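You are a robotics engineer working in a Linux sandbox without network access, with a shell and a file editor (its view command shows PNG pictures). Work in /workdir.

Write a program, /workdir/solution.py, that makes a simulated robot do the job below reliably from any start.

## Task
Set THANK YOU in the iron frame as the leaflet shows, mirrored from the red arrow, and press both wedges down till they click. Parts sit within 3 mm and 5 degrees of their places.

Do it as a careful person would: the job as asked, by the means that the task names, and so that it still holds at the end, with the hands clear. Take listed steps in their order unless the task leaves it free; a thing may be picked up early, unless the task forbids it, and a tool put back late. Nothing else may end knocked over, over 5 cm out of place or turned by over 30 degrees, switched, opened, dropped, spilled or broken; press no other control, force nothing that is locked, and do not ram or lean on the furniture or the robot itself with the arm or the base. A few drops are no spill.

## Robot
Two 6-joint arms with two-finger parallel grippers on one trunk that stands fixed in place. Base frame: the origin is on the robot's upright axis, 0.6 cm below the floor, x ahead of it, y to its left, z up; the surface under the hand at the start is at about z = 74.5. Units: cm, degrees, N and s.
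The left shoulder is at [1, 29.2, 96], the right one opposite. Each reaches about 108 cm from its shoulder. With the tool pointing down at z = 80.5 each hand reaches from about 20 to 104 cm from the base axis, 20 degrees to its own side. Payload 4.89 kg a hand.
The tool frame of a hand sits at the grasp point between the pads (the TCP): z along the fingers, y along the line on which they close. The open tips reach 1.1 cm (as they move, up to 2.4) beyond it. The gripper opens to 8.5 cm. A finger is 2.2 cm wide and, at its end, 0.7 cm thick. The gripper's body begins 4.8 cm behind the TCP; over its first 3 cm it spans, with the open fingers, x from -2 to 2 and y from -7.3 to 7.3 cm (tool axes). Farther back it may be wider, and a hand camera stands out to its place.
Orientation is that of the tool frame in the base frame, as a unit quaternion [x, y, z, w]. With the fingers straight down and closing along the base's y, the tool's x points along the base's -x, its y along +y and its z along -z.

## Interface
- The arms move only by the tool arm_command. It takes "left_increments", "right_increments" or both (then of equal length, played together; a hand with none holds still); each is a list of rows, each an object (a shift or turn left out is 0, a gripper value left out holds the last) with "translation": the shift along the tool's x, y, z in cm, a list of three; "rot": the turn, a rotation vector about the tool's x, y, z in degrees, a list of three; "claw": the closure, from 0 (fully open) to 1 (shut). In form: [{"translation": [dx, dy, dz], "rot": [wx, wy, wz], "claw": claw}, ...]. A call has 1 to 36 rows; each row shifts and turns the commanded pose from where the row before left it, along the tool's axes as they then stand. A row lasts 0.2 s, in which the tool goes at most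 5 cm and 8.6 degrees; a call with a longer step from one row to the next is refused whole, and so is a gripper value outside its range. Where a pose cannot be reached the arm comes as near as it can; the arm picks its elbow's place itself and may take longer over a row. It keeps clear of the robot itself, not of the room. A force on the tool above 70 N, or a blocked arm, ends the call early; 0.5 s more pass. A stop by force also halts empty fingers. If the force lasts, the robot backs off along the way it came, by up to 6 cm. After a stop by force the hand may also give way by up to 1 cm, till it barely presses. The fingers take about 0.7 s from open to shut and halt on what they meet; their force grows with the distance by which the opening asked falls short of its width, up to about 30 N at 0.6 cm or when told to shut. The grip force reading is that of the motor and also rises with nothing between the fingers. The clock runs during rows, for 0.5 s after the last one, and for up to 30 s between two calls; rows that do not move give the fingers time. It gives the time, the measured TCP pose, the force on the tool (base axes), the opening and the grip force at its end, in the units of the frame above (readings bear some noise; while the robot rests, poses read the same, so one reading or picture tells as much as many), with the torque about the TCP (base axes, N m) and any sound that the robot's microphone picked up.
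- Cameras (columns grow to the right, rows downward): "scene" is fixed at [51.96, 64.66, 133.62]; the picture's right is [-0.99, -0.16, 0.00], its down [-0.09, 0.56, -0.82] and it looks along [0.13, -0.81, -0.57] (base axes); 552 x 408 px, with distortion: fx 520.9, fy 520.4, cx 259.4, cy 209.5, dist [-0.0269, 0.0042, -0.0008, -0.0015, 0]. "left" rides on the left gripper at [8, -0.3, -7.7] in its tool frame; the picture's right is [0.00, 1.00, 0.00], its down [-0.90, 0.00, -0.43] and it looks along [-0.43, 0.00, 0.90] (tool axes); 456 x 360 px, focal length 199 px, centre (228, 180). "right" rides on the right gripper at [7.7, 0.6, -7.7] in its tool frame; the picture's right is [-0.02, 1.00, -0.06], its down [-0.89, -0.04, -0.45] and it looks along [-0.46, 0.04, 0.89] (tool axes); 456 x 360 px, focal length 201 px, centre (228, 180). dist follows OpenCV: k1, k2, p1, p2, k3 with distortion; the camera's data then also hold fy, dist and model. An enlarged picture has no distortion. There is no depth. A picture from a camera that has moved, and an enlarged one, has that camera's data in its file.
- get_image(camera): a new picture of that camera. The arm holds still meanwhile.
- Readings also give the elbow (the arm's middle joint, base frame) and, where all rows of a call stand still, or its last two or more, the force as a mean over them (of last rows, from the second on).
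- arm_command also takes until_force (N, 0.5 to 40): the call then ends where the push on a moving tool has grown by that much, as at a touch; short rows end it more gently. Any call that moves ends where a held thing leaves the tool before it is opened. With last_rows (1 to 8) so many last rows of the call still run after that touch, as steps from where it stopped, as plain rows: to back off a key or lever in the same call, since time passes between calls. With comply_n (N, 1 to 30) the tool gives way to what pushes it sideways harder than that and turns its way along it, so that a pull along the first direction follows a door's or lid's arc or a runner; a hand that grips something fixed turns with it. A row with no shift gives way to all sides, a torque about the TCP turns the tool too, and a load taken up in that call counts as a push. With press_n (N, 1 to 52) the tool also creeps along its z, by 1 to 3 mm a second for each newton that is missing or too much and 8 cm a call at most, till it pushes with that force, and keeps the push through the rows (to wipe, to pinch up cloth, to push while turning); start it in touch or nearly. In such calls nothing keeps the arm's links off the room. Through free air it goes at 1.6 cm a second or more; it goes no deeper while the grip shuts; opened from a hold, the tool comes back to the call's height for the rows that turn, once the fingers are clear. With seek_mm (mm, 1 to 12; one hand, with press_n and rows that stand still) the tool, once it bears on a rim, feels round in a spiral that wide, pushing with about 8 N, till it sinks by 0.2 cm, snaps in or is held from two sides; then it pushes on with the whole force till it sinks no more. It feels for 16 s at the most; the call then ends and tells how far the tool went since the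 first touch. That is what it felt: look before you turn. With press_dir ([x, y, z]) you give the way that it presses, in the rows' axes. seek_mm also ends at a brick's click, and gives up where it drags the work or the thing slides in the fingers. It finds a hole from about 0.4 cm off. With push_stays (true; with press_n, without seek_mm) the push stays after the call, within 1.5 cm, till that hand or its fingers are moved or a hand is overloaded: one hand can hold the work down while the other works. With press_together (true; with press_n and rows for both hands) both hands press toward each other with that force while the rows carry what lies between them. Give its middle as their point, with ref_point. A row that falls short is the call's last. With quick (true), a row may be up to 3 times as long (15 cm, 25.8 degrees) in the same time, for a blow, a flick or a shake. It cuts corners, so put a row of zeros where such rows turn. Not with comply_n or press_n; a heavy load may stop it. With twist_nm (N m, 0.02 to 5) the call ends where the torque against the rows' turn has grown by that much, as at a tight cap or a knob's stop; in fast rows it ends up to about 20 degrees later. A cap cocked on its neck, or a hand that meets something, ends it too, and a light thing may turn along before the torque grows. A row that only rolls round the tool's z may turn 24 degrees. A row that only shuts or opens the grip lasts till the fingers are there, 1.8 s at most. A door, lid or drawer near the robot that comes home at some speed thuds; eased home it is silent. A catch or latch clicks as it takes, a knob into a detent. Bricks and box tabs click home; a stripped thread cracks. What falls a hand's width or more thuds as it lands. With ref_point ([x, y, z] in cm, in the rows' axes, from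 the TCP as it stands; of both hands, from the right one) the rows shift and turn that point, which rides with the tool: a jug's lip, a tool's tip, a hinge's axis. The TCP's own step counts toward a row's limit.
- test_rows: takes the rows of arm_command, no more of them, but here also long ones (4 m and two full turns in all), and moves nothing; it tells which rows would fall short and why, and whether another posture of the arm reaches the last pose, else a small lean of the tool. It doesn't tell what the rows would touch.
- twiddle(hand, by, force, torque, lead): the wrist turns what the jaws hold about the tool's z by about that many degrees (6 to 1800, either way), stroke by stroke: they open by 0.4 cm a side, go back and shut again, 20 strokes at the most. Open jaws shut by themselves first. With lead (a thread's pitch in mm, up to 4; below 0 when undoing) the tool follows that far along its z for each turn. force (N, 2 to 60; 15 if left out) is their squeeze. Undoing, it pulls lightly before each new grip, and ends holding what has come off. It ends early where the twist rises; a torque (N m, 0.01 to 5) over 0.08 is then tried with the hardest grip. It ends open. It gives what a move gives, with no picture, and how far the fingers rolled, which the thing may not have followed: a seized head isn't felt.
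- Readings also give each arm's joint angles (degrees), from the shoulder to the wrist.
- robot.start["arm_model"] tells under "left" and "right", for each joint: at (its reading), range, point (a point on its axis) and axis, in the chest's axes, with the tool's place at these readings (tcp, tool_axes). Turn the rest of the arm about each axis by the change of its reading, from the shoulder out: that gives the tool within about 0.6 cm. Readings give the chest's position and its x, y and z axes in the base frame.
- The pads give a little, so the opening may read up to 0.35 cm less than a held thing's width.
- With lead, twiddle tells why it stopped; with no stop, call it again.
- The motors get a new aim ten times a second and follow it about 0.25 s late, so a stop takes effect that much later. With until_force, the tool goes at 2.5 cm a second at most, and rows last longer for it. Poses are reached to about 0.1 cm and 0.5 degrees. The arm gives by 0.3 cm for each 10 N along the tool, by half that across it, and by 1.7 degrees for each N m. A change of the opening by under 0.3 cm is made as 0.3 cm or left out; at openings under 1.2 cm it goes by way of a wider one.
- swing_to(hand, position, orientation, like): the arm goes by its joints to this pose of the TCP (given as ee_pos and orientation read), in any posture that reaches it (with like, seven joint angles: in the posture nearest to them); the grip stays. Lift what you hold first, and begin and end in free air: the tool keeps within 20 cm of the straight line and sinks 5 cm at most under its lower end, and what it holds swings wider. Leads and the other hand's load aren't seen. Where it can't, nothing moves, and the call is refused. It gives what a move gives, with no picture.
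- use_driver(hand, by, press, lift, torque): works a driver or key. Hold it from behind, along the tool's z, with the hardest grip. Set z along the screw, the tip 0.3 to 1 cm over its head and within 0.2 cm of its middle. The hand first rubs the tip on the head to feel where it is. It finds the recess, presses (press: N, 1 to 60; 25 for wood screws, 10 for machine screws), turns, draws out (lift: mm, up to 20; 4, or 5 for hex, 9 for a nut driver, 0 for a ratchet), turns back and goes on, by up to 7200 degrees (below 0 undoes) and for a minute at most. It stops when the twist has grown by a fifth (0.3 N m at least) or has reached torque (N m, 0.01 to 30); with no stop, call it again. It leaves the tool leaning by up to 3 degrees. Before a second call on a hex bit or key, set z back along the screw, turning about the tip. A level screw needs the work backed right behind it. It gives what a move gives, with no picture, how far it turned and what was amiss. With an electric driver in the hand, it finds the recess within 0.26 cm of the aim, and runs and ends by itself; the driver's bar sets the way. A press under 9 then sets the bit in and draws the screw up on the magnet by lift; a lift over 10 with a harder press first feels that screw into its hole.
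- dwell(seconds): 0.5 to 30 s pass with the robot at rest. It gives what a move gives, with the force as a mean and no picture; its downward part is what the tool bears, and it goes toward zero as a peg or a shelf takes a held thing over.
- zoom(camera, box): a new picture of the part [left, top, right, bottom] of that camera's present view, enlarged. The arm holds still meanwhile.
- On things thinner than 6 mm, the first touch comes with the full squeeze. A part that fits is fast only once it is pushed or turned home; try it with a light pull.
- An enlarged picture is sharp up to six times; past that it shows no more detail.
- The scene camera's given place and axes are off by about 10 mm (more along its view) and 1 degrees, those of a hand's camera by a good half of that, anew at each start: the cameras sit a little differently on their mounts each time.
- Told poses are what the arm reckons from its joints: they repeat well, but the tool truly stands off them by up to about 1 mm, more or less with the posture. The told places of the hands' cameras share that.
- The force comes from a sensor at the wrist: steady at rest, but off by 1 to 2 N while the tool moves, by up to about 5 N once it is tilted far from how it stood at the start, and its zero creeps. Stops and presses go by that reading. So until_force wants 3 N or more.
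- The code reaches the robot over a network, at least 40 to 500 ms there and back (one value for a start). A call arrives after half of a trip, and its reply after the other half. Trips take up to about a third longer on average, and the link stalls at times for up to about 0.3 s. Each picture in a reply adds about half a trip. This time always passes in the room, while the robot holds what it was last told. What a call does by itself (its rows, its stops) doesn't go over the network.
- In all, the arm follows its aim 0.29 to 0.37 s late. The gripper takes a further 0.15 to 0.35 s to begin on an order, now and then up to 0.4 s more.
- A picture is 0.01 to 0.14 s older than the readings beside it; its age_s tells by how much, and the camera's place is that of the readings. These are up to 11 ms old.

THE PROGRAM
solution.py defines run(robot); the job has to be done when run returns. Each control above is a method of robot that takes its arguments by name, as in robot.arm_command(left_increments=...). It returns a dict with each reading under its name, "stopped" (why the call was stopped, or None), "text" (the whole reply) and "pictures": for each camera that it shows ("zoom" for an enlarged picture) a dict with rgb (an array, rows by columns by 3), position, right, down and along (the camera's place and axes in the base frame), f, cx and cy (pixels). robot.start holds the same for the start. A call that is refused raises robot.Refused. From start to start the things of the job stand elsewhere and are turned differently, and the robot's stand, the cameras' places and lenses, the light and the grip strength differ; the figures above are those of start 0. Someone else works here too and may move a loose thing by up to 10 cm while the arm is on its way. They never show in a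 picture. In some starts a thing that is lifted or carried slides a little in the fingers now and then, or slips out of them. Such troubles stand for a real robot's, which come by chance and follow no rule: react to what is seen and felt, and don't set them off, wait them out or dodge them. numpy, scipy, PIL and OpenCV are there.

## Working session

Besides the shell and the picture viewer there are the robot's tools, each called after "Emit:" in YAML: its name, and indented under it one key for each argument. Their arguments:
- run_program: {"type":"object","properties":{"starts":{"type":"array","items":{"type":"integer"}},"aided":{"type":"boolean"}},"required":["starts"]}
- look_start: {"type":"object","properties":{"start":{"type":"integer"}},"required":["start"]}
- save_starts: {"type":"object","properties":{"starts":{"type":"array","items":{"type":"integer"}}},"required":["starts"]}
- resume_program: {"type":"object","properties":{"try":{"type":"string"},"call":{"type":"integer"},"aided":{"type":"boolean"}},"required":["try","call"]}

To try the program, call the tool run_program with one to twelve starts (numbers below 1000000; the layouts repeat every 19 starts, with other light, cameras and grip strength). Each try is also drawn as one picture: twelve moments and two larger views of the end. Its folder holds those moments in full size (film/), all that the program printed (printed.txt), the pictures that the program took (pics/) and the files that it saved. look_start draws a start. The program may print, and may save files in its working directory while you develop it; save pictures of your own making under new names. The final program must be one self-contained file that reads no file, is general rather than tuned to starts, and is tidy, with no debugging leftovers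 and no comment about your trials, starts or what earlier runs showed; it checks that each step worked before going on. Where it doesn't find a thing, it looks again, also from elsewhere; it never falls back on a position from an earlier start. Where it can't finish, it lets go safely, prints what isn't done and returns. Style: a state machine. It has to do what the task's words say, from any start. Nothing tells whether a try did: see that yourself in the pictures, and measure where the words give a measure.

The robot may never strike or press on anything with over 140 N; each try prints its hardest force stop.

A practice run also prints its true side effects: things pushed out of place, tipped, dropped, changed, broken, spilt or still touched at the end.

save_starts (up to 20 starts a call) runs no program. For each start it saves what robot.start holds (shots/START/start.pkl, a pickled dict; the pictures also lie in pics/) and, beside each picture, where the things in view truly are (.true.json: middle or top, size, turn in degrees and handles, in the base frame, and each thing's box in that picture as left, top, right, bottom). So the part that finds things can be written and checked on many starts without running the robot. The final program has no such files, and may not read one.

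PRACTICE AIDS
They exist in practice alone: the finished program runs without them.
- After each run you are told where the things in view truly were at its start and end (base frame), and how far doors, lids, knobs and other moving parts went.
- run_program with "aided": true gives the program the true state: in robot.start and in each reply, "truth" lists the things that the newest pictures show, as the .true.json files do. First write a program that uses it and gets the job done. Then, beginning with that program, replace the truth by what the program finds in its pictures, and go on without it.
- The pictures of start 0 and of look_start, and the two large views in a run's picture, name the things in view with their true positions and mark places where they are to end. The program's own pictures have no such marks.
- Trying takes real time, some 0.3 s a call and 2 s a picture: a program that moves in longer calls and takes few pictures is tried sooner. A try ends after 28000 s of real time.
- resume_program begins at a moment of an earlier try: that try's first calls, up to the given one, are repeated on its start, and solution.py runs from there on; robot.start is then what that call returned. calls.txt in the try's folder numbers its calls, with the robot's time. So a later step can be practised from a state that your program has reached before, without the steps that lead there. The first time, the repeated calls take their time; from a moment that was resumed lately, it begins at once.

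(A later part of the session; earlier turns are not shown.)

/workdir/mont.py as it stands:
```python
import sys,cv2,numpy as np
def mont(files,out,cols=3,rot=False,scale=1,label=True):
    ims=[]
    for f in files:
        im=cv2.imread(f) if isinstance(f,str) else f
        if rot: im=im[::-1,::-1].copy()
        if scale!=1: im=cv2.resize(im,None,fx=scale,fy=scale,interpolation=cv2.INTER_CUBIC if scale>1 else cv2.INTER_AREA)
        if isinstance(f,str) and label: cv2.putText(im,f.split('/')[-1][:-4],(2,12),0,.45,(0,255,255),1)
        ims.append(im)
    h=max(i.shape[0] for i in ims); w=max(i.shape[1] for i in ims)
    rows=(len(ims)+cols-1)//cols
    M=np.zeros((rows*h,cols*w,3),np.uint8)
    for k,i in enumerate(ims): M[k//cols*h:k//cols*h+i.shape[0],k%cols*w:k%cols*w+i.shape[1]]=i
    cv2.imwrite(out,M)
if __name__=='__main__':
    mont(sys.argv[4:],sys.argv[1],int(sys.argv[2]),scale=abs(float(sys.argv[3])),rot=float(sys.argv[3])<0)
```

View /workdir/tmp/a.png

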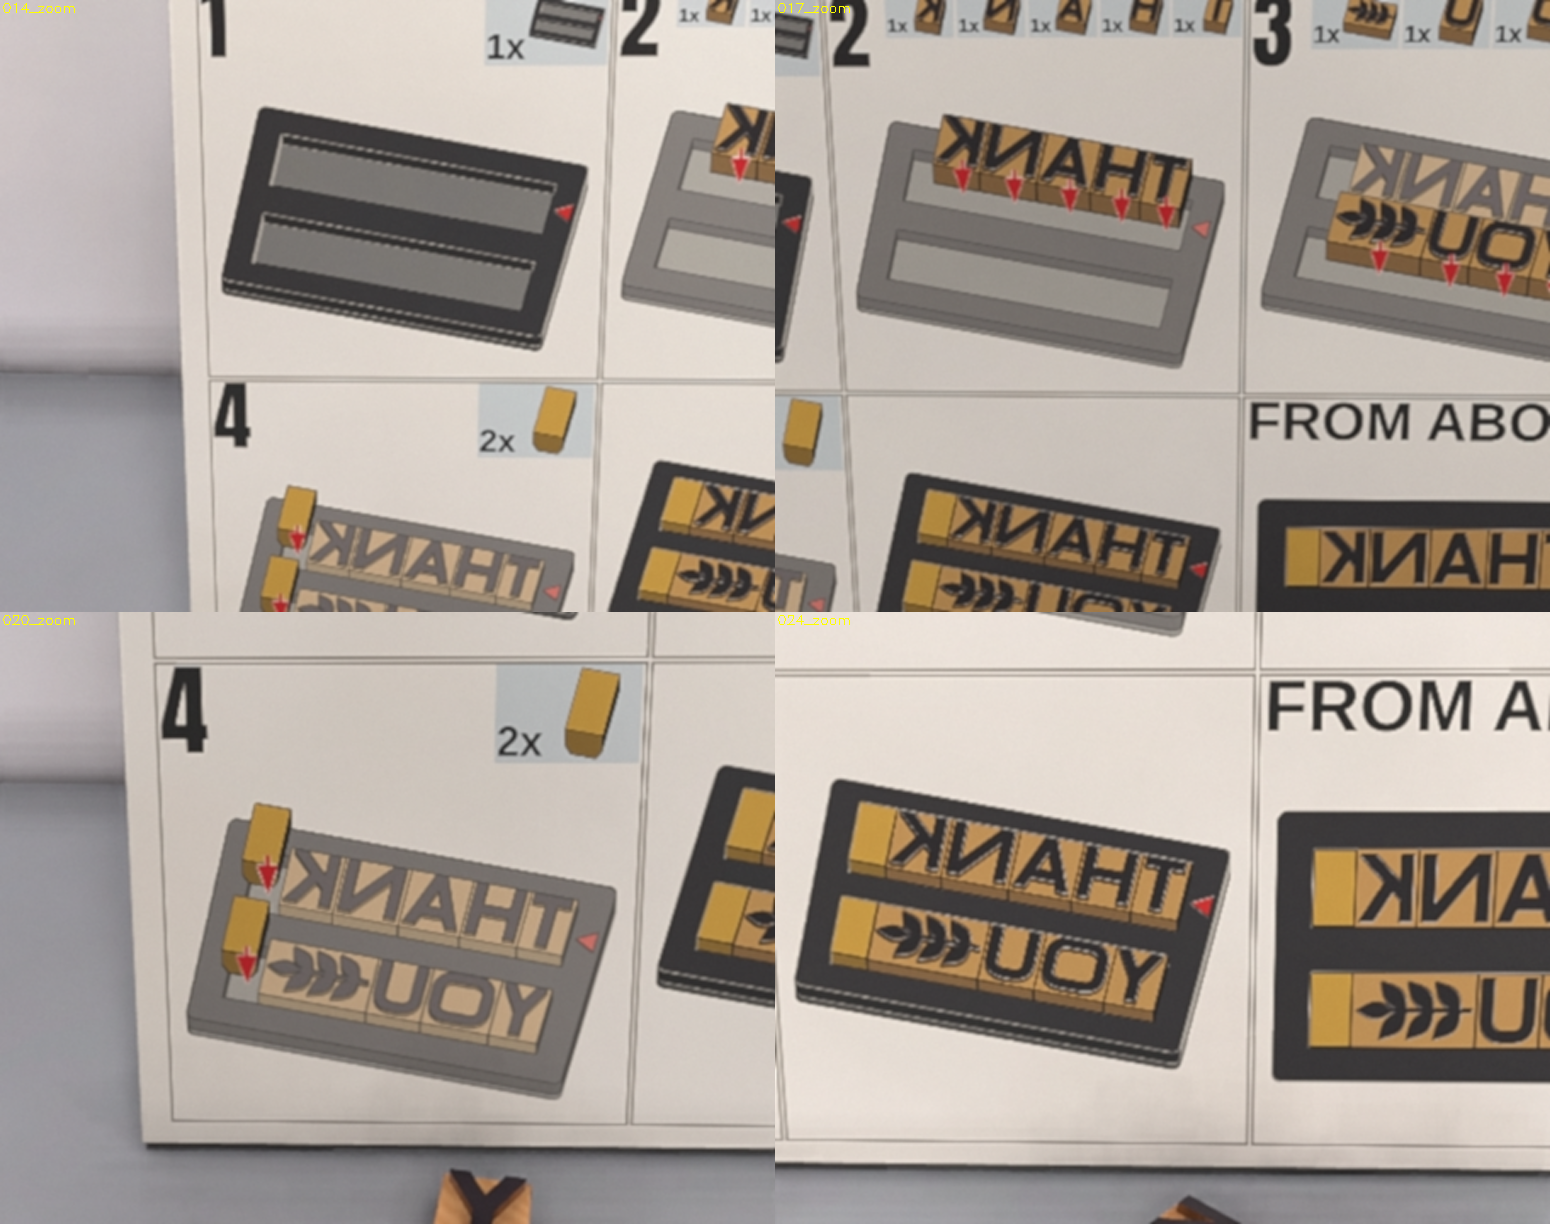

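View /workdir/tmp/b.png

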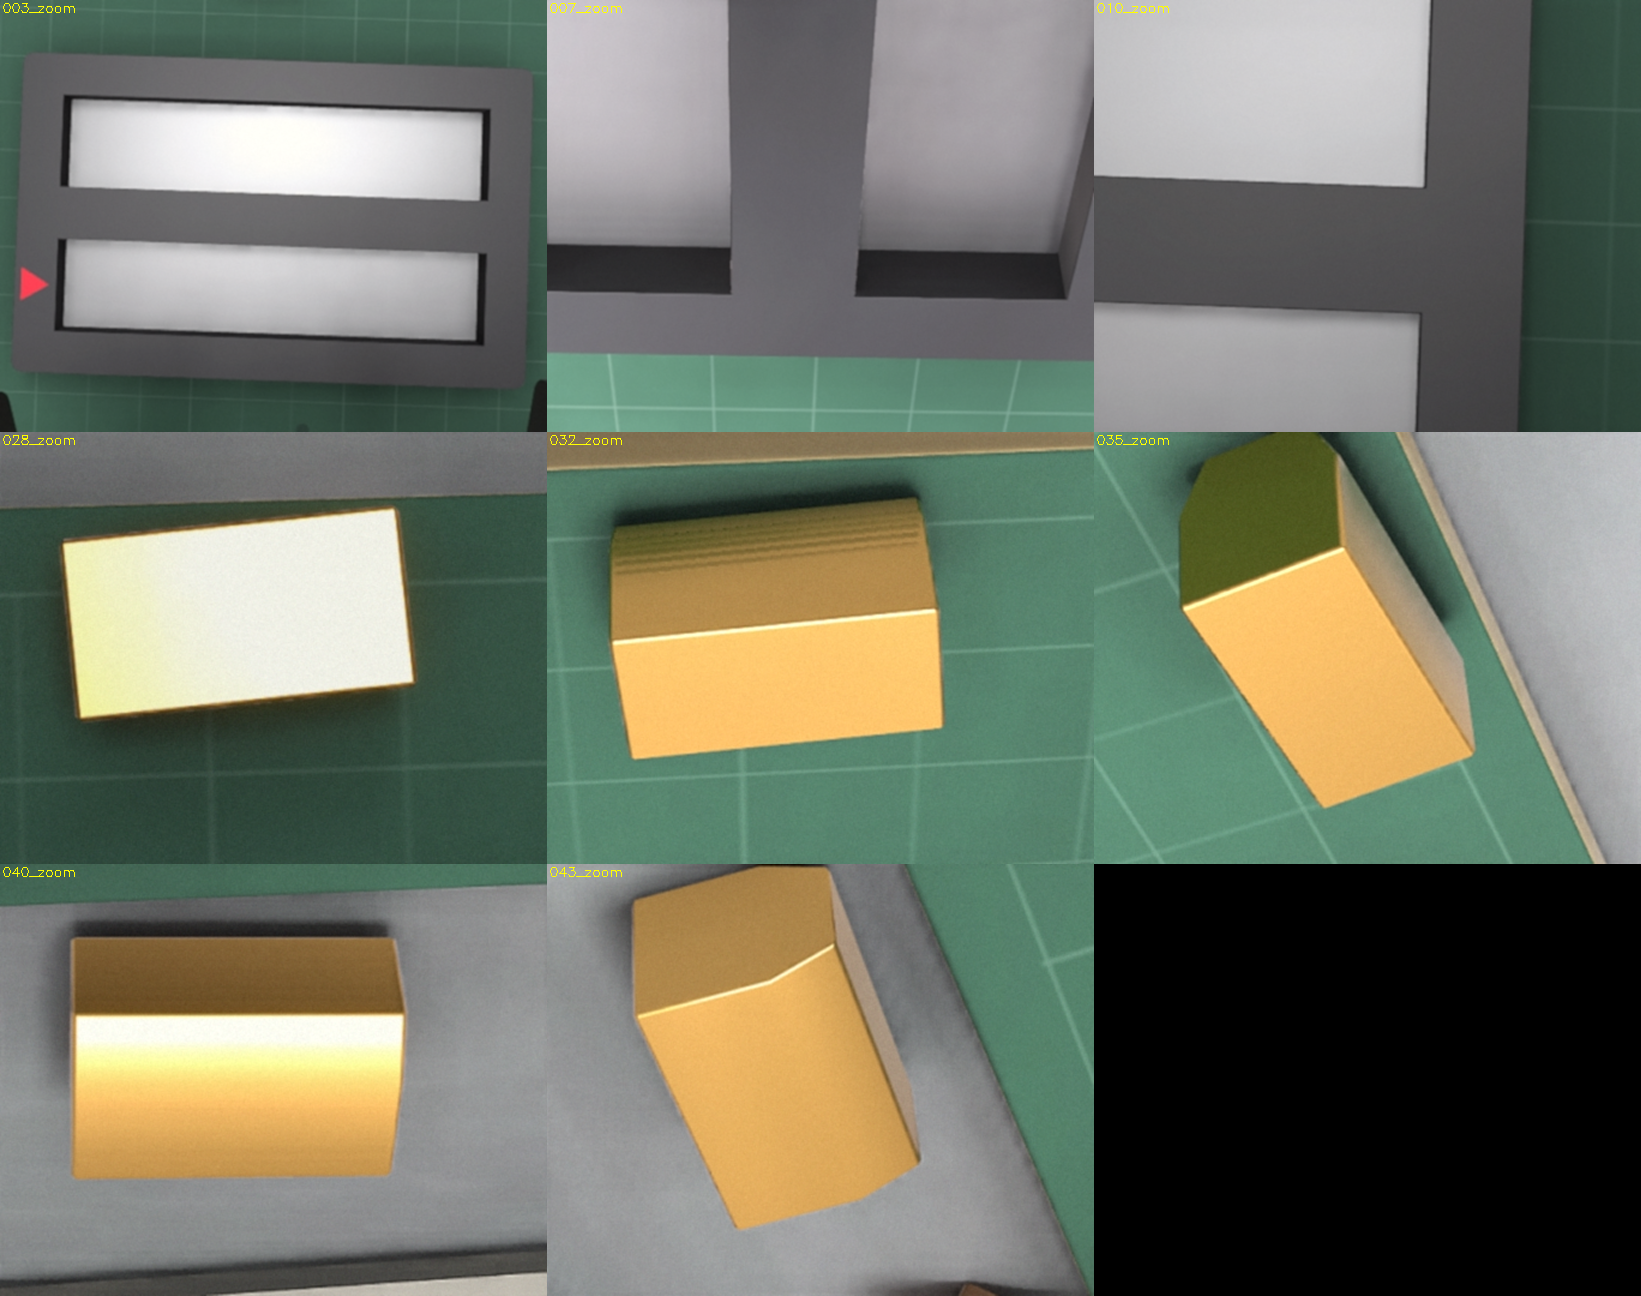

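```bash
cd /workdir; mkdir -p dev; cat > dev/base0.py <<'E'
import numpy as np, pickle, time, os, cv2
from scipy.spatial.transform import Rotation as Rot
DOWN=np.diag([-1.,1,-1])
def rot(v): return Rot.from_rotvec(v,degrees=True).as_matrix()
def down(yaw,pitch=0,roll=0):
    return rot([0,0,yaw])@DOWN@rot([0,pitch,0])@rot([roll,0,0])
def proj(p,P):
    d=np.array(P)-p['position']; return np.array([p['cx']+p['f']*(d@p['right'])/(d@p['along']),p['cy']+p['f']*(d@p['down'])/(d@p['along'])]).T
def split(R):
    z=R[:,2]; ax=np.cross([0,0,-1.],z); s=np.linalg.norm(ax)
    lean=ax/max(s,1e-9)*np.degrees(np.arctan2(s,-z[2]))
    F=rot(-lean)@R@DOWN
    return np.degrees(np.arctan2(F[1,0],F[0,0])),lean
class Arm:
    def __init__(s,robot,side):
        s.robot=robot; s.side=side; s.read(robot.start); s.base=np.array([6,42 if side=='left' else -42])
    def read(s,r):
        s.r=r; s.p=np.array(r[s.side+'_ee_pos']); s.R=Rot.from_quat(r[s.side+'_orientation']).as_matrix()
        s.gap=r[s.side+'_finger_gap']; s.F=np.array(r[s.side+'_wrist_force']); return r
    def cmd(s,rows,**k):
        return s.read(s.robot.arm_command(**{s.side+'_increments':rows},**k))
    def rows(s,p,R,step=4.5,n=None):
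        y0,l0=split(s.R); y1,l1=split(R); p=np.array(p,float)
        n=n or int(max(1,np.ceil(np.linalg.norm(p-s.p)/step),np.ceil((abs(y1-y0)+np.linalg.norm(l1-l0))/8.3)))
        out=[];pp,RR=s.p,s.R
        for i in range(1,n+1):
            t=i/n; q=s.p+(p-s.p)*t; Q=rot(l0+(l1-l0)*t)@down(y0+(y1-y0)*t)
            out.append({'translation':(RR.T@(q-pp)).tolist(),'rot':Rot.from_matrix(RR.T@Q).as_rotvec(degrees=True).tolist()}); pp,RR=q,Q
        return out
    def ok(s,p,R):
        rows=s.rows(p,R,n=6)
        t=s.robot.test_rows(**{s.side+'_increments':rows})['text']
        return 'would fall short' not in t
    def go(s,p,R=None,step=4.5,**k):
        rows=s.rows(p,s.R if R is None else R,step)
        for i in range(0,len(rows),36): r=s.cmd(rows[i:i+36],**k)
        if r['stopped']: print('stopped',r['stopped'])
        return r
    def claw(s,c): return s.cmd([{'claw':c}])
    def snap(s,pts):
        r=s.robot.get_image(camera=s.side); p=r['pictures'][s.side]; uv=proj(p,pts)
        lo=np.clip(uv.min(0),0,[456,360]);hi=np.clip(uv.max(0),0,[456,360])
        z=s.robot.zoom(camera=s.side,box=[int(lo[0]),int(lo[1]),int(hi[0]),int(hi[1])])['pictures']['zoom']
        return dict(wide=p,zoom=z,p=s.p,R=s.R,side=s.side,gap=s.gap,truth=r.get('truth'))
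def cube(c,h):
    return np.array(c)+np.array([[i,j,k] for i in(-1,1) for j in(-1,1) for k in(-1,1)])*h
E
cat dev/base0.py - > solution.py <<'E'
def run(robot):
    s=robot.start
    print(os.getcwd(),os.listdir('.'),os.path.exists('/workdir/dev'))
    T={t['name']:t for t in s['truth']}
    fr=T['iron type frame']; c=np.array(fr['centre'])
    arms={k:Arm(robot,k) for k in('left','right')}
    park={'left':[42,50,108],'right':[42,-50,108]}
    for k,a in arms.items(): a.go(park[k],down(0))
    data=[]
    def look(a,target,dist,R,pts,tag):
        pos=np.array(target)-R@(np.array([8,0,-7.7])+np.array([-.36,0,.933])*dist)
        if not a.ok(pos,R): print('no',a.side,tag); return
        a.go(pos,R); e=a.p-pos
        d=a.snap(pts); d['tag']=tag; data.append(d)
        p1=a.p
        if tag=='frame':
            a.cmd([{}]); print(a.side,'err',e.round(3),'after still',(a.p-pos).round(3),Rot.from_matrix(a.R@R.T).as_rotvec(degrees=True).round(2),(d['zoom']['position']-d['wide']['position']).round(3))
    for k,a in arms.items():
        for yaw,pitch,roll,dist in[(0,0,0,34),(0,-15,0,28),(0,25,0,28),(0,5,25,28),(0,5,-25,28),(-50,0,0,30),(-95,0,0,30),(-95,25,0,30),(50,0,0,30),(90,0,0,30),(90,25,0,30),(0,0,0,22)]:
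            look(a,c,dist,down(yaw,pitch,roll),cube(c,[8,12,1]),'frame')
        for t in s['truth']:
            if ('block' in t['name'] or 'wedge' in t['name']) and (t['centre'][1]>0)==(k=='left'):
                for yaw,pitch,roll,dist in[(0,20,0,20),(0,-12,0,22),(-80,-5,0,22),(80,-5,0,22)]:
                    look(a,t['centre'],dist,down(yaw,pitch,roll),cube(t['centre'],[3.3,3.3,1.3] if 'sprig' in t['name'] else [2.5,2.5,1.3]),t)
        a.go(park[k],down(0))
    a=arms['left']
    for i in range(4):
        a.cmd([{'translation':[0,0.03,0]}]); print(a.p)
    for cl in [.2,.4,.5,.55,.6,.8,1,.5,0]:
        t=a.r['t'];a.claw(cl); print(cl,a.gap,a.r['left_grip_force'],round(a.r['t']-t,2))
    pickle.dump(data,open('data.pkl','wb'))
    print('.'*3000)
E
```

```text
(no output)
```

Emit:
run_program:
  starts: [0]
  aided: true

```text
start 0: the program ran to its end; ended at 303 s after 321 calls; force stops 0; side effects: none; picture: runs/005_start0/film.png
truly, at the start (base frame, cm): letter t block middle [56.1, -18.8, 76.6], turned 97.0 degrees; letter h block middle [65.9, 21.1, 76.6], turned 124.0 degrees; letter a block middle [69.8, -30.2, 76.6], turned -81.0 degrees; letter n block middle [55.2, 10.2, 76.6], turned -83.0 degrees; letter k block middle [80.1, -6.0, 76.6], turned -8.0 degrees; letter y block middle [70.6, -37.4, 76.6], turned 119.0 degrees; letter o block middle [80.9, -13.2, 76.6], turned -168.0 degrees; letter u block middle [81.0, -28.9, 76.6], turned 100.0 degrees; sprig block middle [58.6, 3.1, 76.6], turned -4.0 degrees; brass wedge middle [54.5, -7.6, 76.4], turned 112.0 degrees; brass wedge middle [82.6, -18.6, 76.4], turned 41.0 degrees; letter e block middle [68.2, -24.7, 76.6], turned -95.0 degrees; iron type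 frame middle [69.1, -8.5, 76.2], turned -93.0 degrees; letter l block middle [77.9, 7.3, 76.5], turned -88.0 degrees; green project board middle [68.6, -8.5, 74.9], turned -93.0 degrees
truly, at the end (base frame, cm): letter t block middle [56.1, -18.8, 76.6], turned 97.0 degrees; letter h block middle [65.9, 21.1, 76.6], turned 124.0 degrees; letter a block middle [69.8, -30.2, 76.6], turned -81.0 degrees; letter n block middle [55.2, 10.2, 76.6], turned -83.0 degrees; letter k block middle [80.1, -6.0, 76.6], turned -8.0 degrees; letter y block middle [70.6, -37.4, 76.6], turned 119.0 degrees; letter o block middle [80.9, -13.2, 76.6], turned -168.0 degrees; letter u block middle [81.0, -28.9, 76.6], turned 100.0 degrees; sprig block middle [58.6, 3.1, 76.6], turned -4.0 degrees; brass wedge middle [54.5, -7.6, 76.4], turned 112.0 degrees; brass wedge middle [82.6, -18.6, 76.4], turned 41.0 degrees
.........................................................................................................................................................................................................................................................................................................................................................................................................................................................................................................................................................................................................................................................................................................................................................................................................................................................................................................................................................................................................................................................................................................................................................................................................................................................................................................................................................................................................................................................................................................................................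..........................................................................................................................................................................................................................................................................................................................................................................................................................................................................................................................................................................................................................................................................................................................................................................................................................................................................................................................................................................................................................................................
```

```bash
cd /workdir; D=$(ls -d runs/* | tail -1); ls -la $D; cut -c1-200 $D/printed.txt; df -h . | tail -1
```

```text
total 68084
drwxr-xr-x 4 agent agent     4096 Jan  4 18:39 .
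drwxr-xr-x 5 agent agent     4096 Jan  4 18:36 ..
-rw-r--r-- 1 agent agent     6709 Jan  1  1970 calls.txt
-rw-r--r-- 1 agent agent 68187808 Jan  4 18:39 data.pkl
drwxr-xr-x 2 agent agent     4096 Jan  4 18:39 film
-rw-r--r-- 1 agent agent  1474746 Jan  1  1970 film.png
drwxr-xr-x 2 agent agent    12288 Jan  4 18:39 pics
-rw-r--r-- 1 agent agent     6113 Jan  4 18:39 printed.txt
-rw-r--r-- 1 agent agent     4374 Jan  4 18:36 solution.py
/workdir/runs/005_start0 ['.link', 'solution.py', 'printed.txt', 'pics'] True
left err [ 0.12   0.12  -0.262] after still [ 0.     0.05  -0.282] [0.34 0.23 0.11] [ 0.   -0.01 -0.01]
left err [ 0.088  0.01  -0.018] after still [ 0.068  0.02  -0.068] [-0.01 -0.06  0.11] [ 0.    0.   -0.01]
no left frame
left err [ 0.047 -0.056 -0.016] after still [ 0.037 -0.076 -0.016] [ 0.01  0.12 -0.2 ] [ 0.   -0.01  0.01]
no left frame
left err [0.03  0.035 0.01 ] after still [ 0.02   0.025 -0.   ] [ 0.1  -0.05 -0.05] [-0.01 -0.01  0.  ]
left err [-0.064 -0.009  0.01 ] after still [-0.054  0.001  0.02 ] [-0.01 -0.16  0.06] [0.   0.01 0.  ]
no left frame
left err [-0.04   0.035  0.04 ] after still [-0.03   0.035  0.04 ] [-0.05  0.1  -0.1 ] [ 0.   -0.01  0.02]
left err [ 0.03  0.02 -0.02] after still [ 0.03  0.01 -0.02] [0.   0.16 0.16] [-0.01 -0.01 -0.01]
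left err [-0.03   0.043 -0.022] after still [-0.05   0.003 -0.002] [-0.16 -0.35 -0.09] [ 0.01  0.01 -0.01]
left err [ 0.01  -0.01   0.054] after still [0.01  0.    0.034] [-0.11  0.23 -0.11] [-0.01 -0.01 -0.01]
no left {'name': 'letter l block', 'centre': [77.9, 7.3, 76.5], 'size': [2.0, 3.2, 2.3], 'yaw': -88.0, 'tilt': 0, 'foot_top_z': [75.3, 77.6]}
right err [-0.03  -0.13  -0.192] after still [-0.04  -0.02  -0.182] [0.   0.34 0.  ] [0. 0. 0.]
right err [ 0.058 -0.11   0.062] after still [ 0.028 -0.05   0.002] [-0.23  0.07 -0.03] [ 0.02  0.09 -0.08]
right err [ 0.019 -0.03  -0.007] after still [0.019 0.    0.043] [ 0.02 -0.29  0.11] [ 0.02 -0.01 -0.03]
right err [0.007 0.054 0.044] after still [0.017 0.054 0.034] [ 0.26  0.03 -0.07] [0. 0. 0.]
right err [-0.033 -0.014  0.134] after still [-0.033  0.006  0.114] [-0.26 -0.1   0.16] [0.   0.01 0.  ]
right err [ 0.06  -0.015 -0.06 ] after still [ 0.06  -0.015 -0.07 ] [-0.06  0.15 -0.05] [ 0.    0.   -0.01]
right err [-0.014 -0.009 -0.   ] after still [-0.024  0.001 -0.   ] [0.18 0.32 0.06] [-0.01  0.01  0.  ]
right err [0.026 0.004 0.058] after still [0.026 0.014 0.068] [-0.1  -0.57 -0.27] [ 0.    0.   -0.01]
right err [-0.01  -0.025 -0.05 ] after still [-0.01  -0.025 -0.05 ] [0.21 0.35 0.05] [ 0.    0.   -0.01]
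right err [-0.03 -0.01 -0.03] after still [-0.03 -0.01 -0.01] [ 0.16 -0.   -0.16] [ 0.    0.   -0.01]
right err [-0.11   0.073 -0.032] after still [-0.11   0.053 -0.032] [-0.08 -0.08  0.02] [ 0.01 -0.02 -0.01]
right err [ 0.09  -0.07   0.024] after still [ 0.09  -0.06  -0.006] [-0.11  0.11  0.34] [0. 0. 0.]
no right {'name': 'letter k block', 'centre': [80.1, -6.0, 76.6], 'size': [2.9, 3.6, 2.5], 'yaw': -8.0, 'tilt': 0, 'foot_top_z': [75.3, 77.8]}
no right {'name': 'letter o block', 'centre': [80.9, -13.2, 76.6], 'size': [3.7, 3.6, 2.5], 'yaw': -168.0, 'tilt': 0, 'foot_top_z': [75.3, 77.8]}
no right {'name': 'brass wedge', 'centre': [82.6, -18.6, 76.4], 'size': [1.9, 3.6, 2.2], 'yaw': 41.0, 'tilt': 0, 'foot_top_z': [75.3, 77.6]}
[ 42.03  49.94 108.09]
[ 42.02  50.02 108.13]
[ 42.02  50.02 108.13]
[ 42.02  50.02 108.13]
0.2 6.85 0.0 1.6
0.4 5.12 0.1 1.4
0.5 4.24 0.0 1.4
0.55 3.84 0.1 1.7
0.6 3.44 0.0 1.4
0.8 1.72 0.1 1.5
1 0.0 21.4 1.4
0.5 4.24 0.0 1.6
0 8.53 0.0 1.6
........................................................................................................................................................................................................
/dev/vda        252G  1.6G   80G   2% /
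```

```bash
cd /workdir; python3 - <<'E'
import pickle,numpy as np
from mont import mont
D=pickle.load(open('runs/005_start0/data.pkl','rb'))
seen={}
for i,d in enumerate(D):
    if d['tag']!='frame': seen.setdefault(d['tag']['name'],[]).append(i)
print(seen)
mont([D[v[0]]['zoom']['rgb'][...,::-1] for k,v in seen.items()],'tmp/a.png',4)
mont([D[i]['zoom']['rgb'][...,::-1] for k in('letter h block','letter n block','letter o block','letter a block') for i in seen[k][1:]],'tmp/b.png',4,scale=.8)
E
```

```text
{'letter h block': [9, 10, 11, 12], 'letter n block': [13, 14, 15, 16], 'sprig block': [17, 18, 19, 20], 'letter l block': [21, 22, 23], 'letter t block': [36, 37, 38, 39], 'letter a block': [40, 41, 42, 43], 'letter k block': [44, 45, 46], 'letter y block': [47, 48, 49, 50], 'letter o block': [51, 52, 53], 'letter u block': [54, 55, 56, 57], 'brass wedge': [58, 59, 60, 61, 62, 63, 64], 'letter e block': [65, 66, 67, 68]}
```

View /workdir/tmp/a.png

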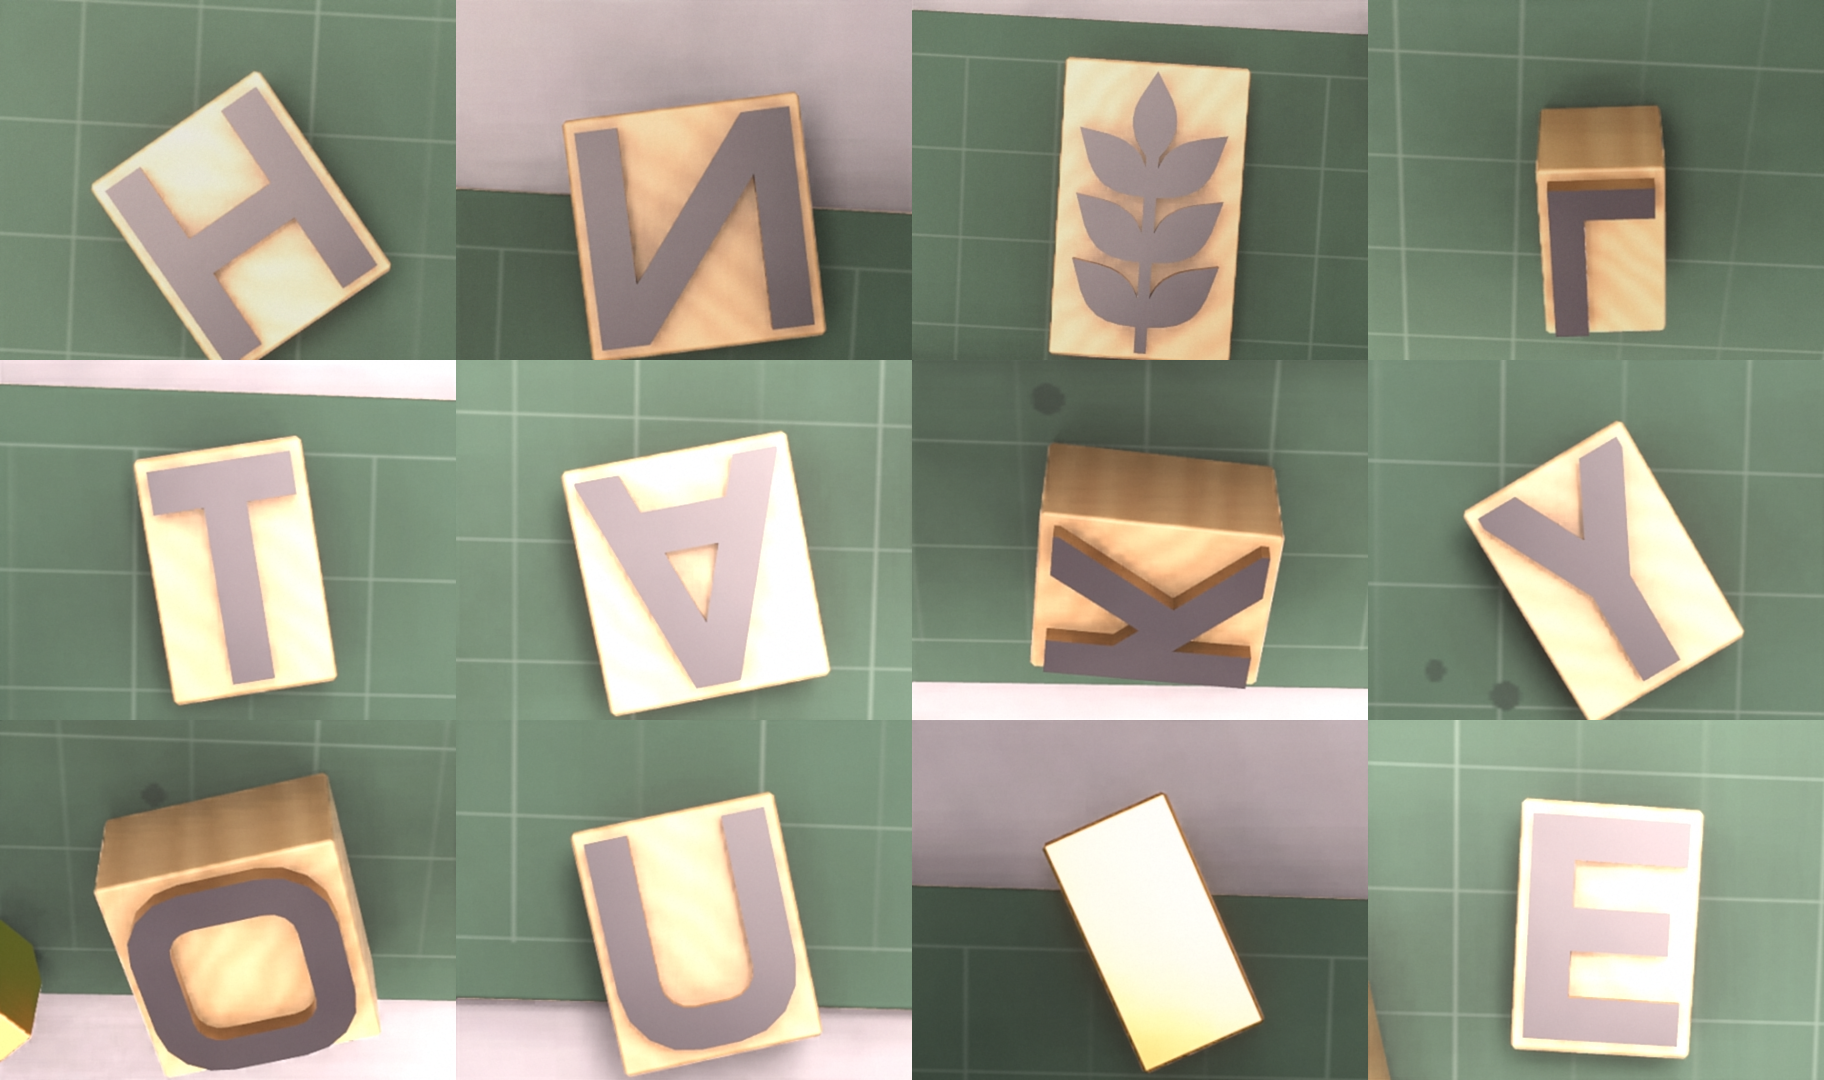

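View /workdir/tmp/b.png

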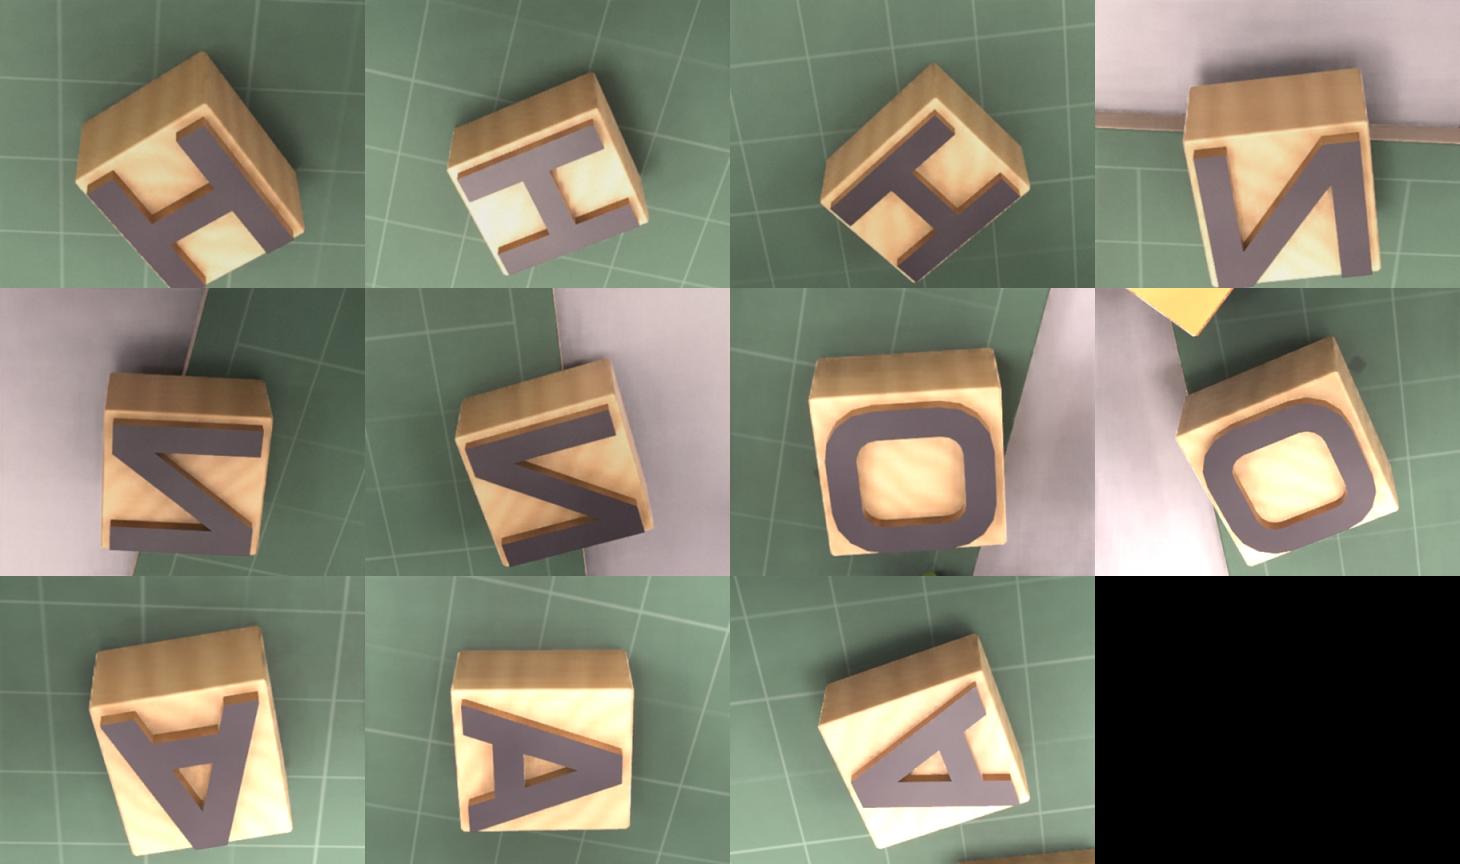

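```bash
cd /workdir; cat > dev/fit0.py <<'E'
import pickle,numpy as np,cv2,sys
sys.path.insert(0,'/workdir')
from mont import mont
from scipy.spatial.transform import Rotation as Rot
from scipy.optimize import least_squares
from scipy import ndimage as ndi
def rot(v): return Rot.from_rotvec(v,degrees=True).as_matrix()
def project(p,P,fix):
    A=np.array([p['right'],p['down'],p['along']]).T
    c=p['position']+A@fix[:3]; A=A@rot(fix[3:6])
    d=(P-c)@A
    f=p['f']*(1+(fix[6] if len(fix)>6 else 0))
    xy=d[:,:2]/d[:,2:]
    if len(fix)>7: xy=xy*(1+fix[7]*(xy**2).sum(1,keepdims=True))
    return xy*f+[p['cx'],p['cy']]
def frame_edges(g):
    X,Y,H,L,W,d,h=g
    E=[]
    def ring(cx,cy,a,b,z0,z1,sgn):
        C=np.array([[a,b],[-a,b],[-a,-b],[a,-b]])/2+[cx,cy]
        N=np.array([[0,1,0],[-1,0,0],[0,-1,0],[1,0,0]])*sgn
        for i in range(4):
            E.append((np.r_[C[i],z1],np.r_[C[(i+1)%4],z1],N[i],True,sgn))
            E.append((np.r_[C[i],z0],np.r_[C[(i+1)%4],z0],N[i],False,sgn))
    ring(0,0,X,Y,-H,0,1); ring(0,d,L,W,-h,0,-1); ring(0,-d,L,W,-h,0,-1)
    return E
def samples(E,n=24,m=.1):
    t=np.linspace(m,1-m,n)[:,None]
    P=np.concatenate([e[0]+(e[1]-e[0])*t for e in E]); T=np.repeat([(e[1]-e[0])/np.linalg.norm(e[1]-e[0]) for e in E],n,0)
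    return P,T,np.repeat([e[2] for e in E],n,0),np.repeat([e[3] for e in E],n),np.repeat([e[4] for e in E],n)
def search(img,uv,nrm,r,sign=None):
    s=np.arange(-r-1,r+1.01,.5)
    xy=(uv[:,None]+nrm[:,None]*s[None,:,None]).astype(np.float32)
    pr=cv2.remap(img,xy[...,0],xy[...,1],cv2.INTER_LINEAR,borderMode=cv2.BORDER_REPLICATE)
    g=pr[:,4:]-pr[:,:-4]; s=s[2:-2]
    g=np.linalg.norm(g,axis=2) if sign is None else g*sign[:,None]
    k=np.clip(g.argmax(1),1,len(s)-2); i=np.arange(len(k))
    a,b,c=g[i,k-1],g[i,k],g[i,k+1]
    off=s[k]+.5*np.clip(.5*(a-c)/np.minimum(a-2*b+c,-1e-9),-1,1)
    return off,b*(b>=np.maximum(a,c))
def fitframe(V,c,yaw,sc,g0,free_g=True,nfix=6,draw=None):
    x=np.r_[c,0,0,yaw,np.zeros(nfix),np.array(g0)*sc]
    for v in V:
        im=cv2.GaussianBlur(v['zoom']['rgb'].astype(np.float32),(0,0),.8); v['im']=im
        L=np.log(im+8); v['lum']=L.mean(2); v['gr']=L[...,1]-(L[...,0]+L[...,2])/2
    def world(x):
        P,T,N,top,sg=samples(frame_edges(x[6+nfix:])); R=rot([x[3],x[4],0])@rot([0,0,x[5]]); return P@R.T+x[:3],T@R.T,N@R.T,top,sg
    for it,r in enumerate([22,14,8,5,3,2,2]):
        P,T,N,top,sg=world(x); M=[]
        for v in V:
            p=v['zoom']; fix=x[6:6+nfix]; uv=project(p,P,fix); t=project(p,P+.01*T,fix)-uv; t/=np.linalg.norm(t,axis=1,keepdims=True)
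            n=np.c_[-t[:,1],t[:,0]]; n*=np.sign(((project(p,P+.01*N,fix)-uv)*n).sum(1))[:,None]
            vd=p['position']-P; fr=(vd*N).sum(1)/np.linalg.norm(vd,axis=1)
            sil=np.where(top,fr<-.02,fr>.02); ins=(uv>4).all(1)&(uv<np.array(v['im'].shape[1::-1])-5).all(1)
            if r>3:
                o1,b1=search(v['lum'],uv,n,r,np.ones(len(P))); o2,b2=search(v['gr'],uv,n,r,np.ones(len(P)))
                off=np.where(sg>0,o2,o1); ok=sil&ins&(np.where(sg>0,b2,b1)>.04)
            else:
                off,b=search(v['im'],uv,n,r); ok=ins&(b>8)&np.where(top,(fr<-.02)|(fr>.25),fr>.25)
            M.append((ok,(uv+n*off[:,None])[ok],n[ok]))
        def res(x,prior=True):
            P=world(x)[0]
            out=[((project(v['zoom'],P[ok],x[6:6+nfix])-q)*n).sum(1) for v,(ok,q,n) in zip(V,M)]
            return np.concatenate(out+[x[6:12]*1]) if prior else out
        x=least_squares(res,x,loss='cauchy',f_scale=max(.5,r/6),max_nfev=20).x
    rr=res(x,False); print('med',[round(float(np.median(abs(a))),2) for a in rr])
    print('pose',x[:6].round(3),'fix',x[6:6+nfix].round(4),'\ngeom',x[6+nfix:].round(3),(x[6+nfix:]/x[6+nfix]*20).round(3))
    if draw:
        ims=[]
        for v,(ok,q,n) in zip(V,M):
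            im=v['zoom']['rgb'][...,::-1].copy()
            for u in project(v['zoom'],world(x)[0][ok],x[6:6+nfix]): cv2.circle(im,tuple(np.round(u).astype(int)),0,(0,255,255),-1)
            ims.append(im)
        mont(ims,draw,4)
    return x
if __name__=='__main__':
    np.set_printoptions(suppress=True,linewidth=200)
    D=pickle.load(open('runs/005_start0/data.pkl','rb')); out={}
    for side in('left','right'):
        V=[d for d in D if d['tag']=='frame' and d['side']==side]
        out[side]=fitframe(V,[69.1,-8.5,77],-93,1.045,[20,12.5,1.6,16.75,3.57,2.82,1.2],draw=f'tmp/{side}.png')
        fitframe(V,[69.1,-8.5,77],-93,1.045,[20,12.5,1.6,16.75,3.57,2.82,1.2],nfix=8)
    pickle.dump(out,open('tmp/cal0.pkl','wb'))
E
time python3 dev/fit0.py
```

```text
med [0.1, 0.15, 0.11, 0.13, 0.11, 0.16, 0.15, 0.17, 0.11]
pose [ 69.11   -8.489  76.986   0.109   0.036 -93.683] fix [-0.112  -0.283  -0.9415  0.6955  0.0745  0.3033] 
geom [20.892 13.067 -0.026 17.479  3.753  2.946  1.063] [20.    12.509 -0.025 16.733  3.592  2.821  1.018]
med [0.1, 0.14, 0.1, 0.13, 0.11, 0.16, 0.13, 0.16, 0.1]
pose [ 69.106  -8.489  77.001   0.11   -0.017 -93.655] fix [-0.1158 -0.2746 -0.941   0.6927  0.0794  0.2802 -0.007  -0.0008] 
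geom [21.029 13.151 -0.035 17.593  3.774  2.964  1.068] [20.    12.507 -0.033 16.732  3.589  2.819  1.016]
med [0.1, 0.13, 0.42, 0.1, 0.19, 0.13, 0.11, 0.25, 0.22, 0.13, 0.19, 0.13]
pose [ 69.102  -8.482  77.011   0.108  -0.032 -93.619] fix [-0.1656 -0.5432  0.1588 -0.356   0.4307 -0.2999] 
geom [20.902 13.072  0.994 17.49   3.754  2.946  1.07 ] [20.    12.508  0.951 16.736  3.592  2.819  1.024]
med [0.1, 0.12, 0.38, 0.11, 0.2, 0.12, 0.11, 0.25, 0.2, 0.11, 0.22, 0.13]
pose [ 69.104  -8.483  77.025   0.105  -0.019 -93.658] fix [-0.1581 -0.5403  0.2201 -0.3837  0.4302 -0.2644 -0.0046 -0.0105] 
geom [    20.981     13.112 440047.591     17.547      3.766      2.954      1.071] [    20.        12.499 419477.14      16.727      3.59       2.816      1.021]
real	0m9.698s
user	0m17.043s
sys	0m0.444s
```

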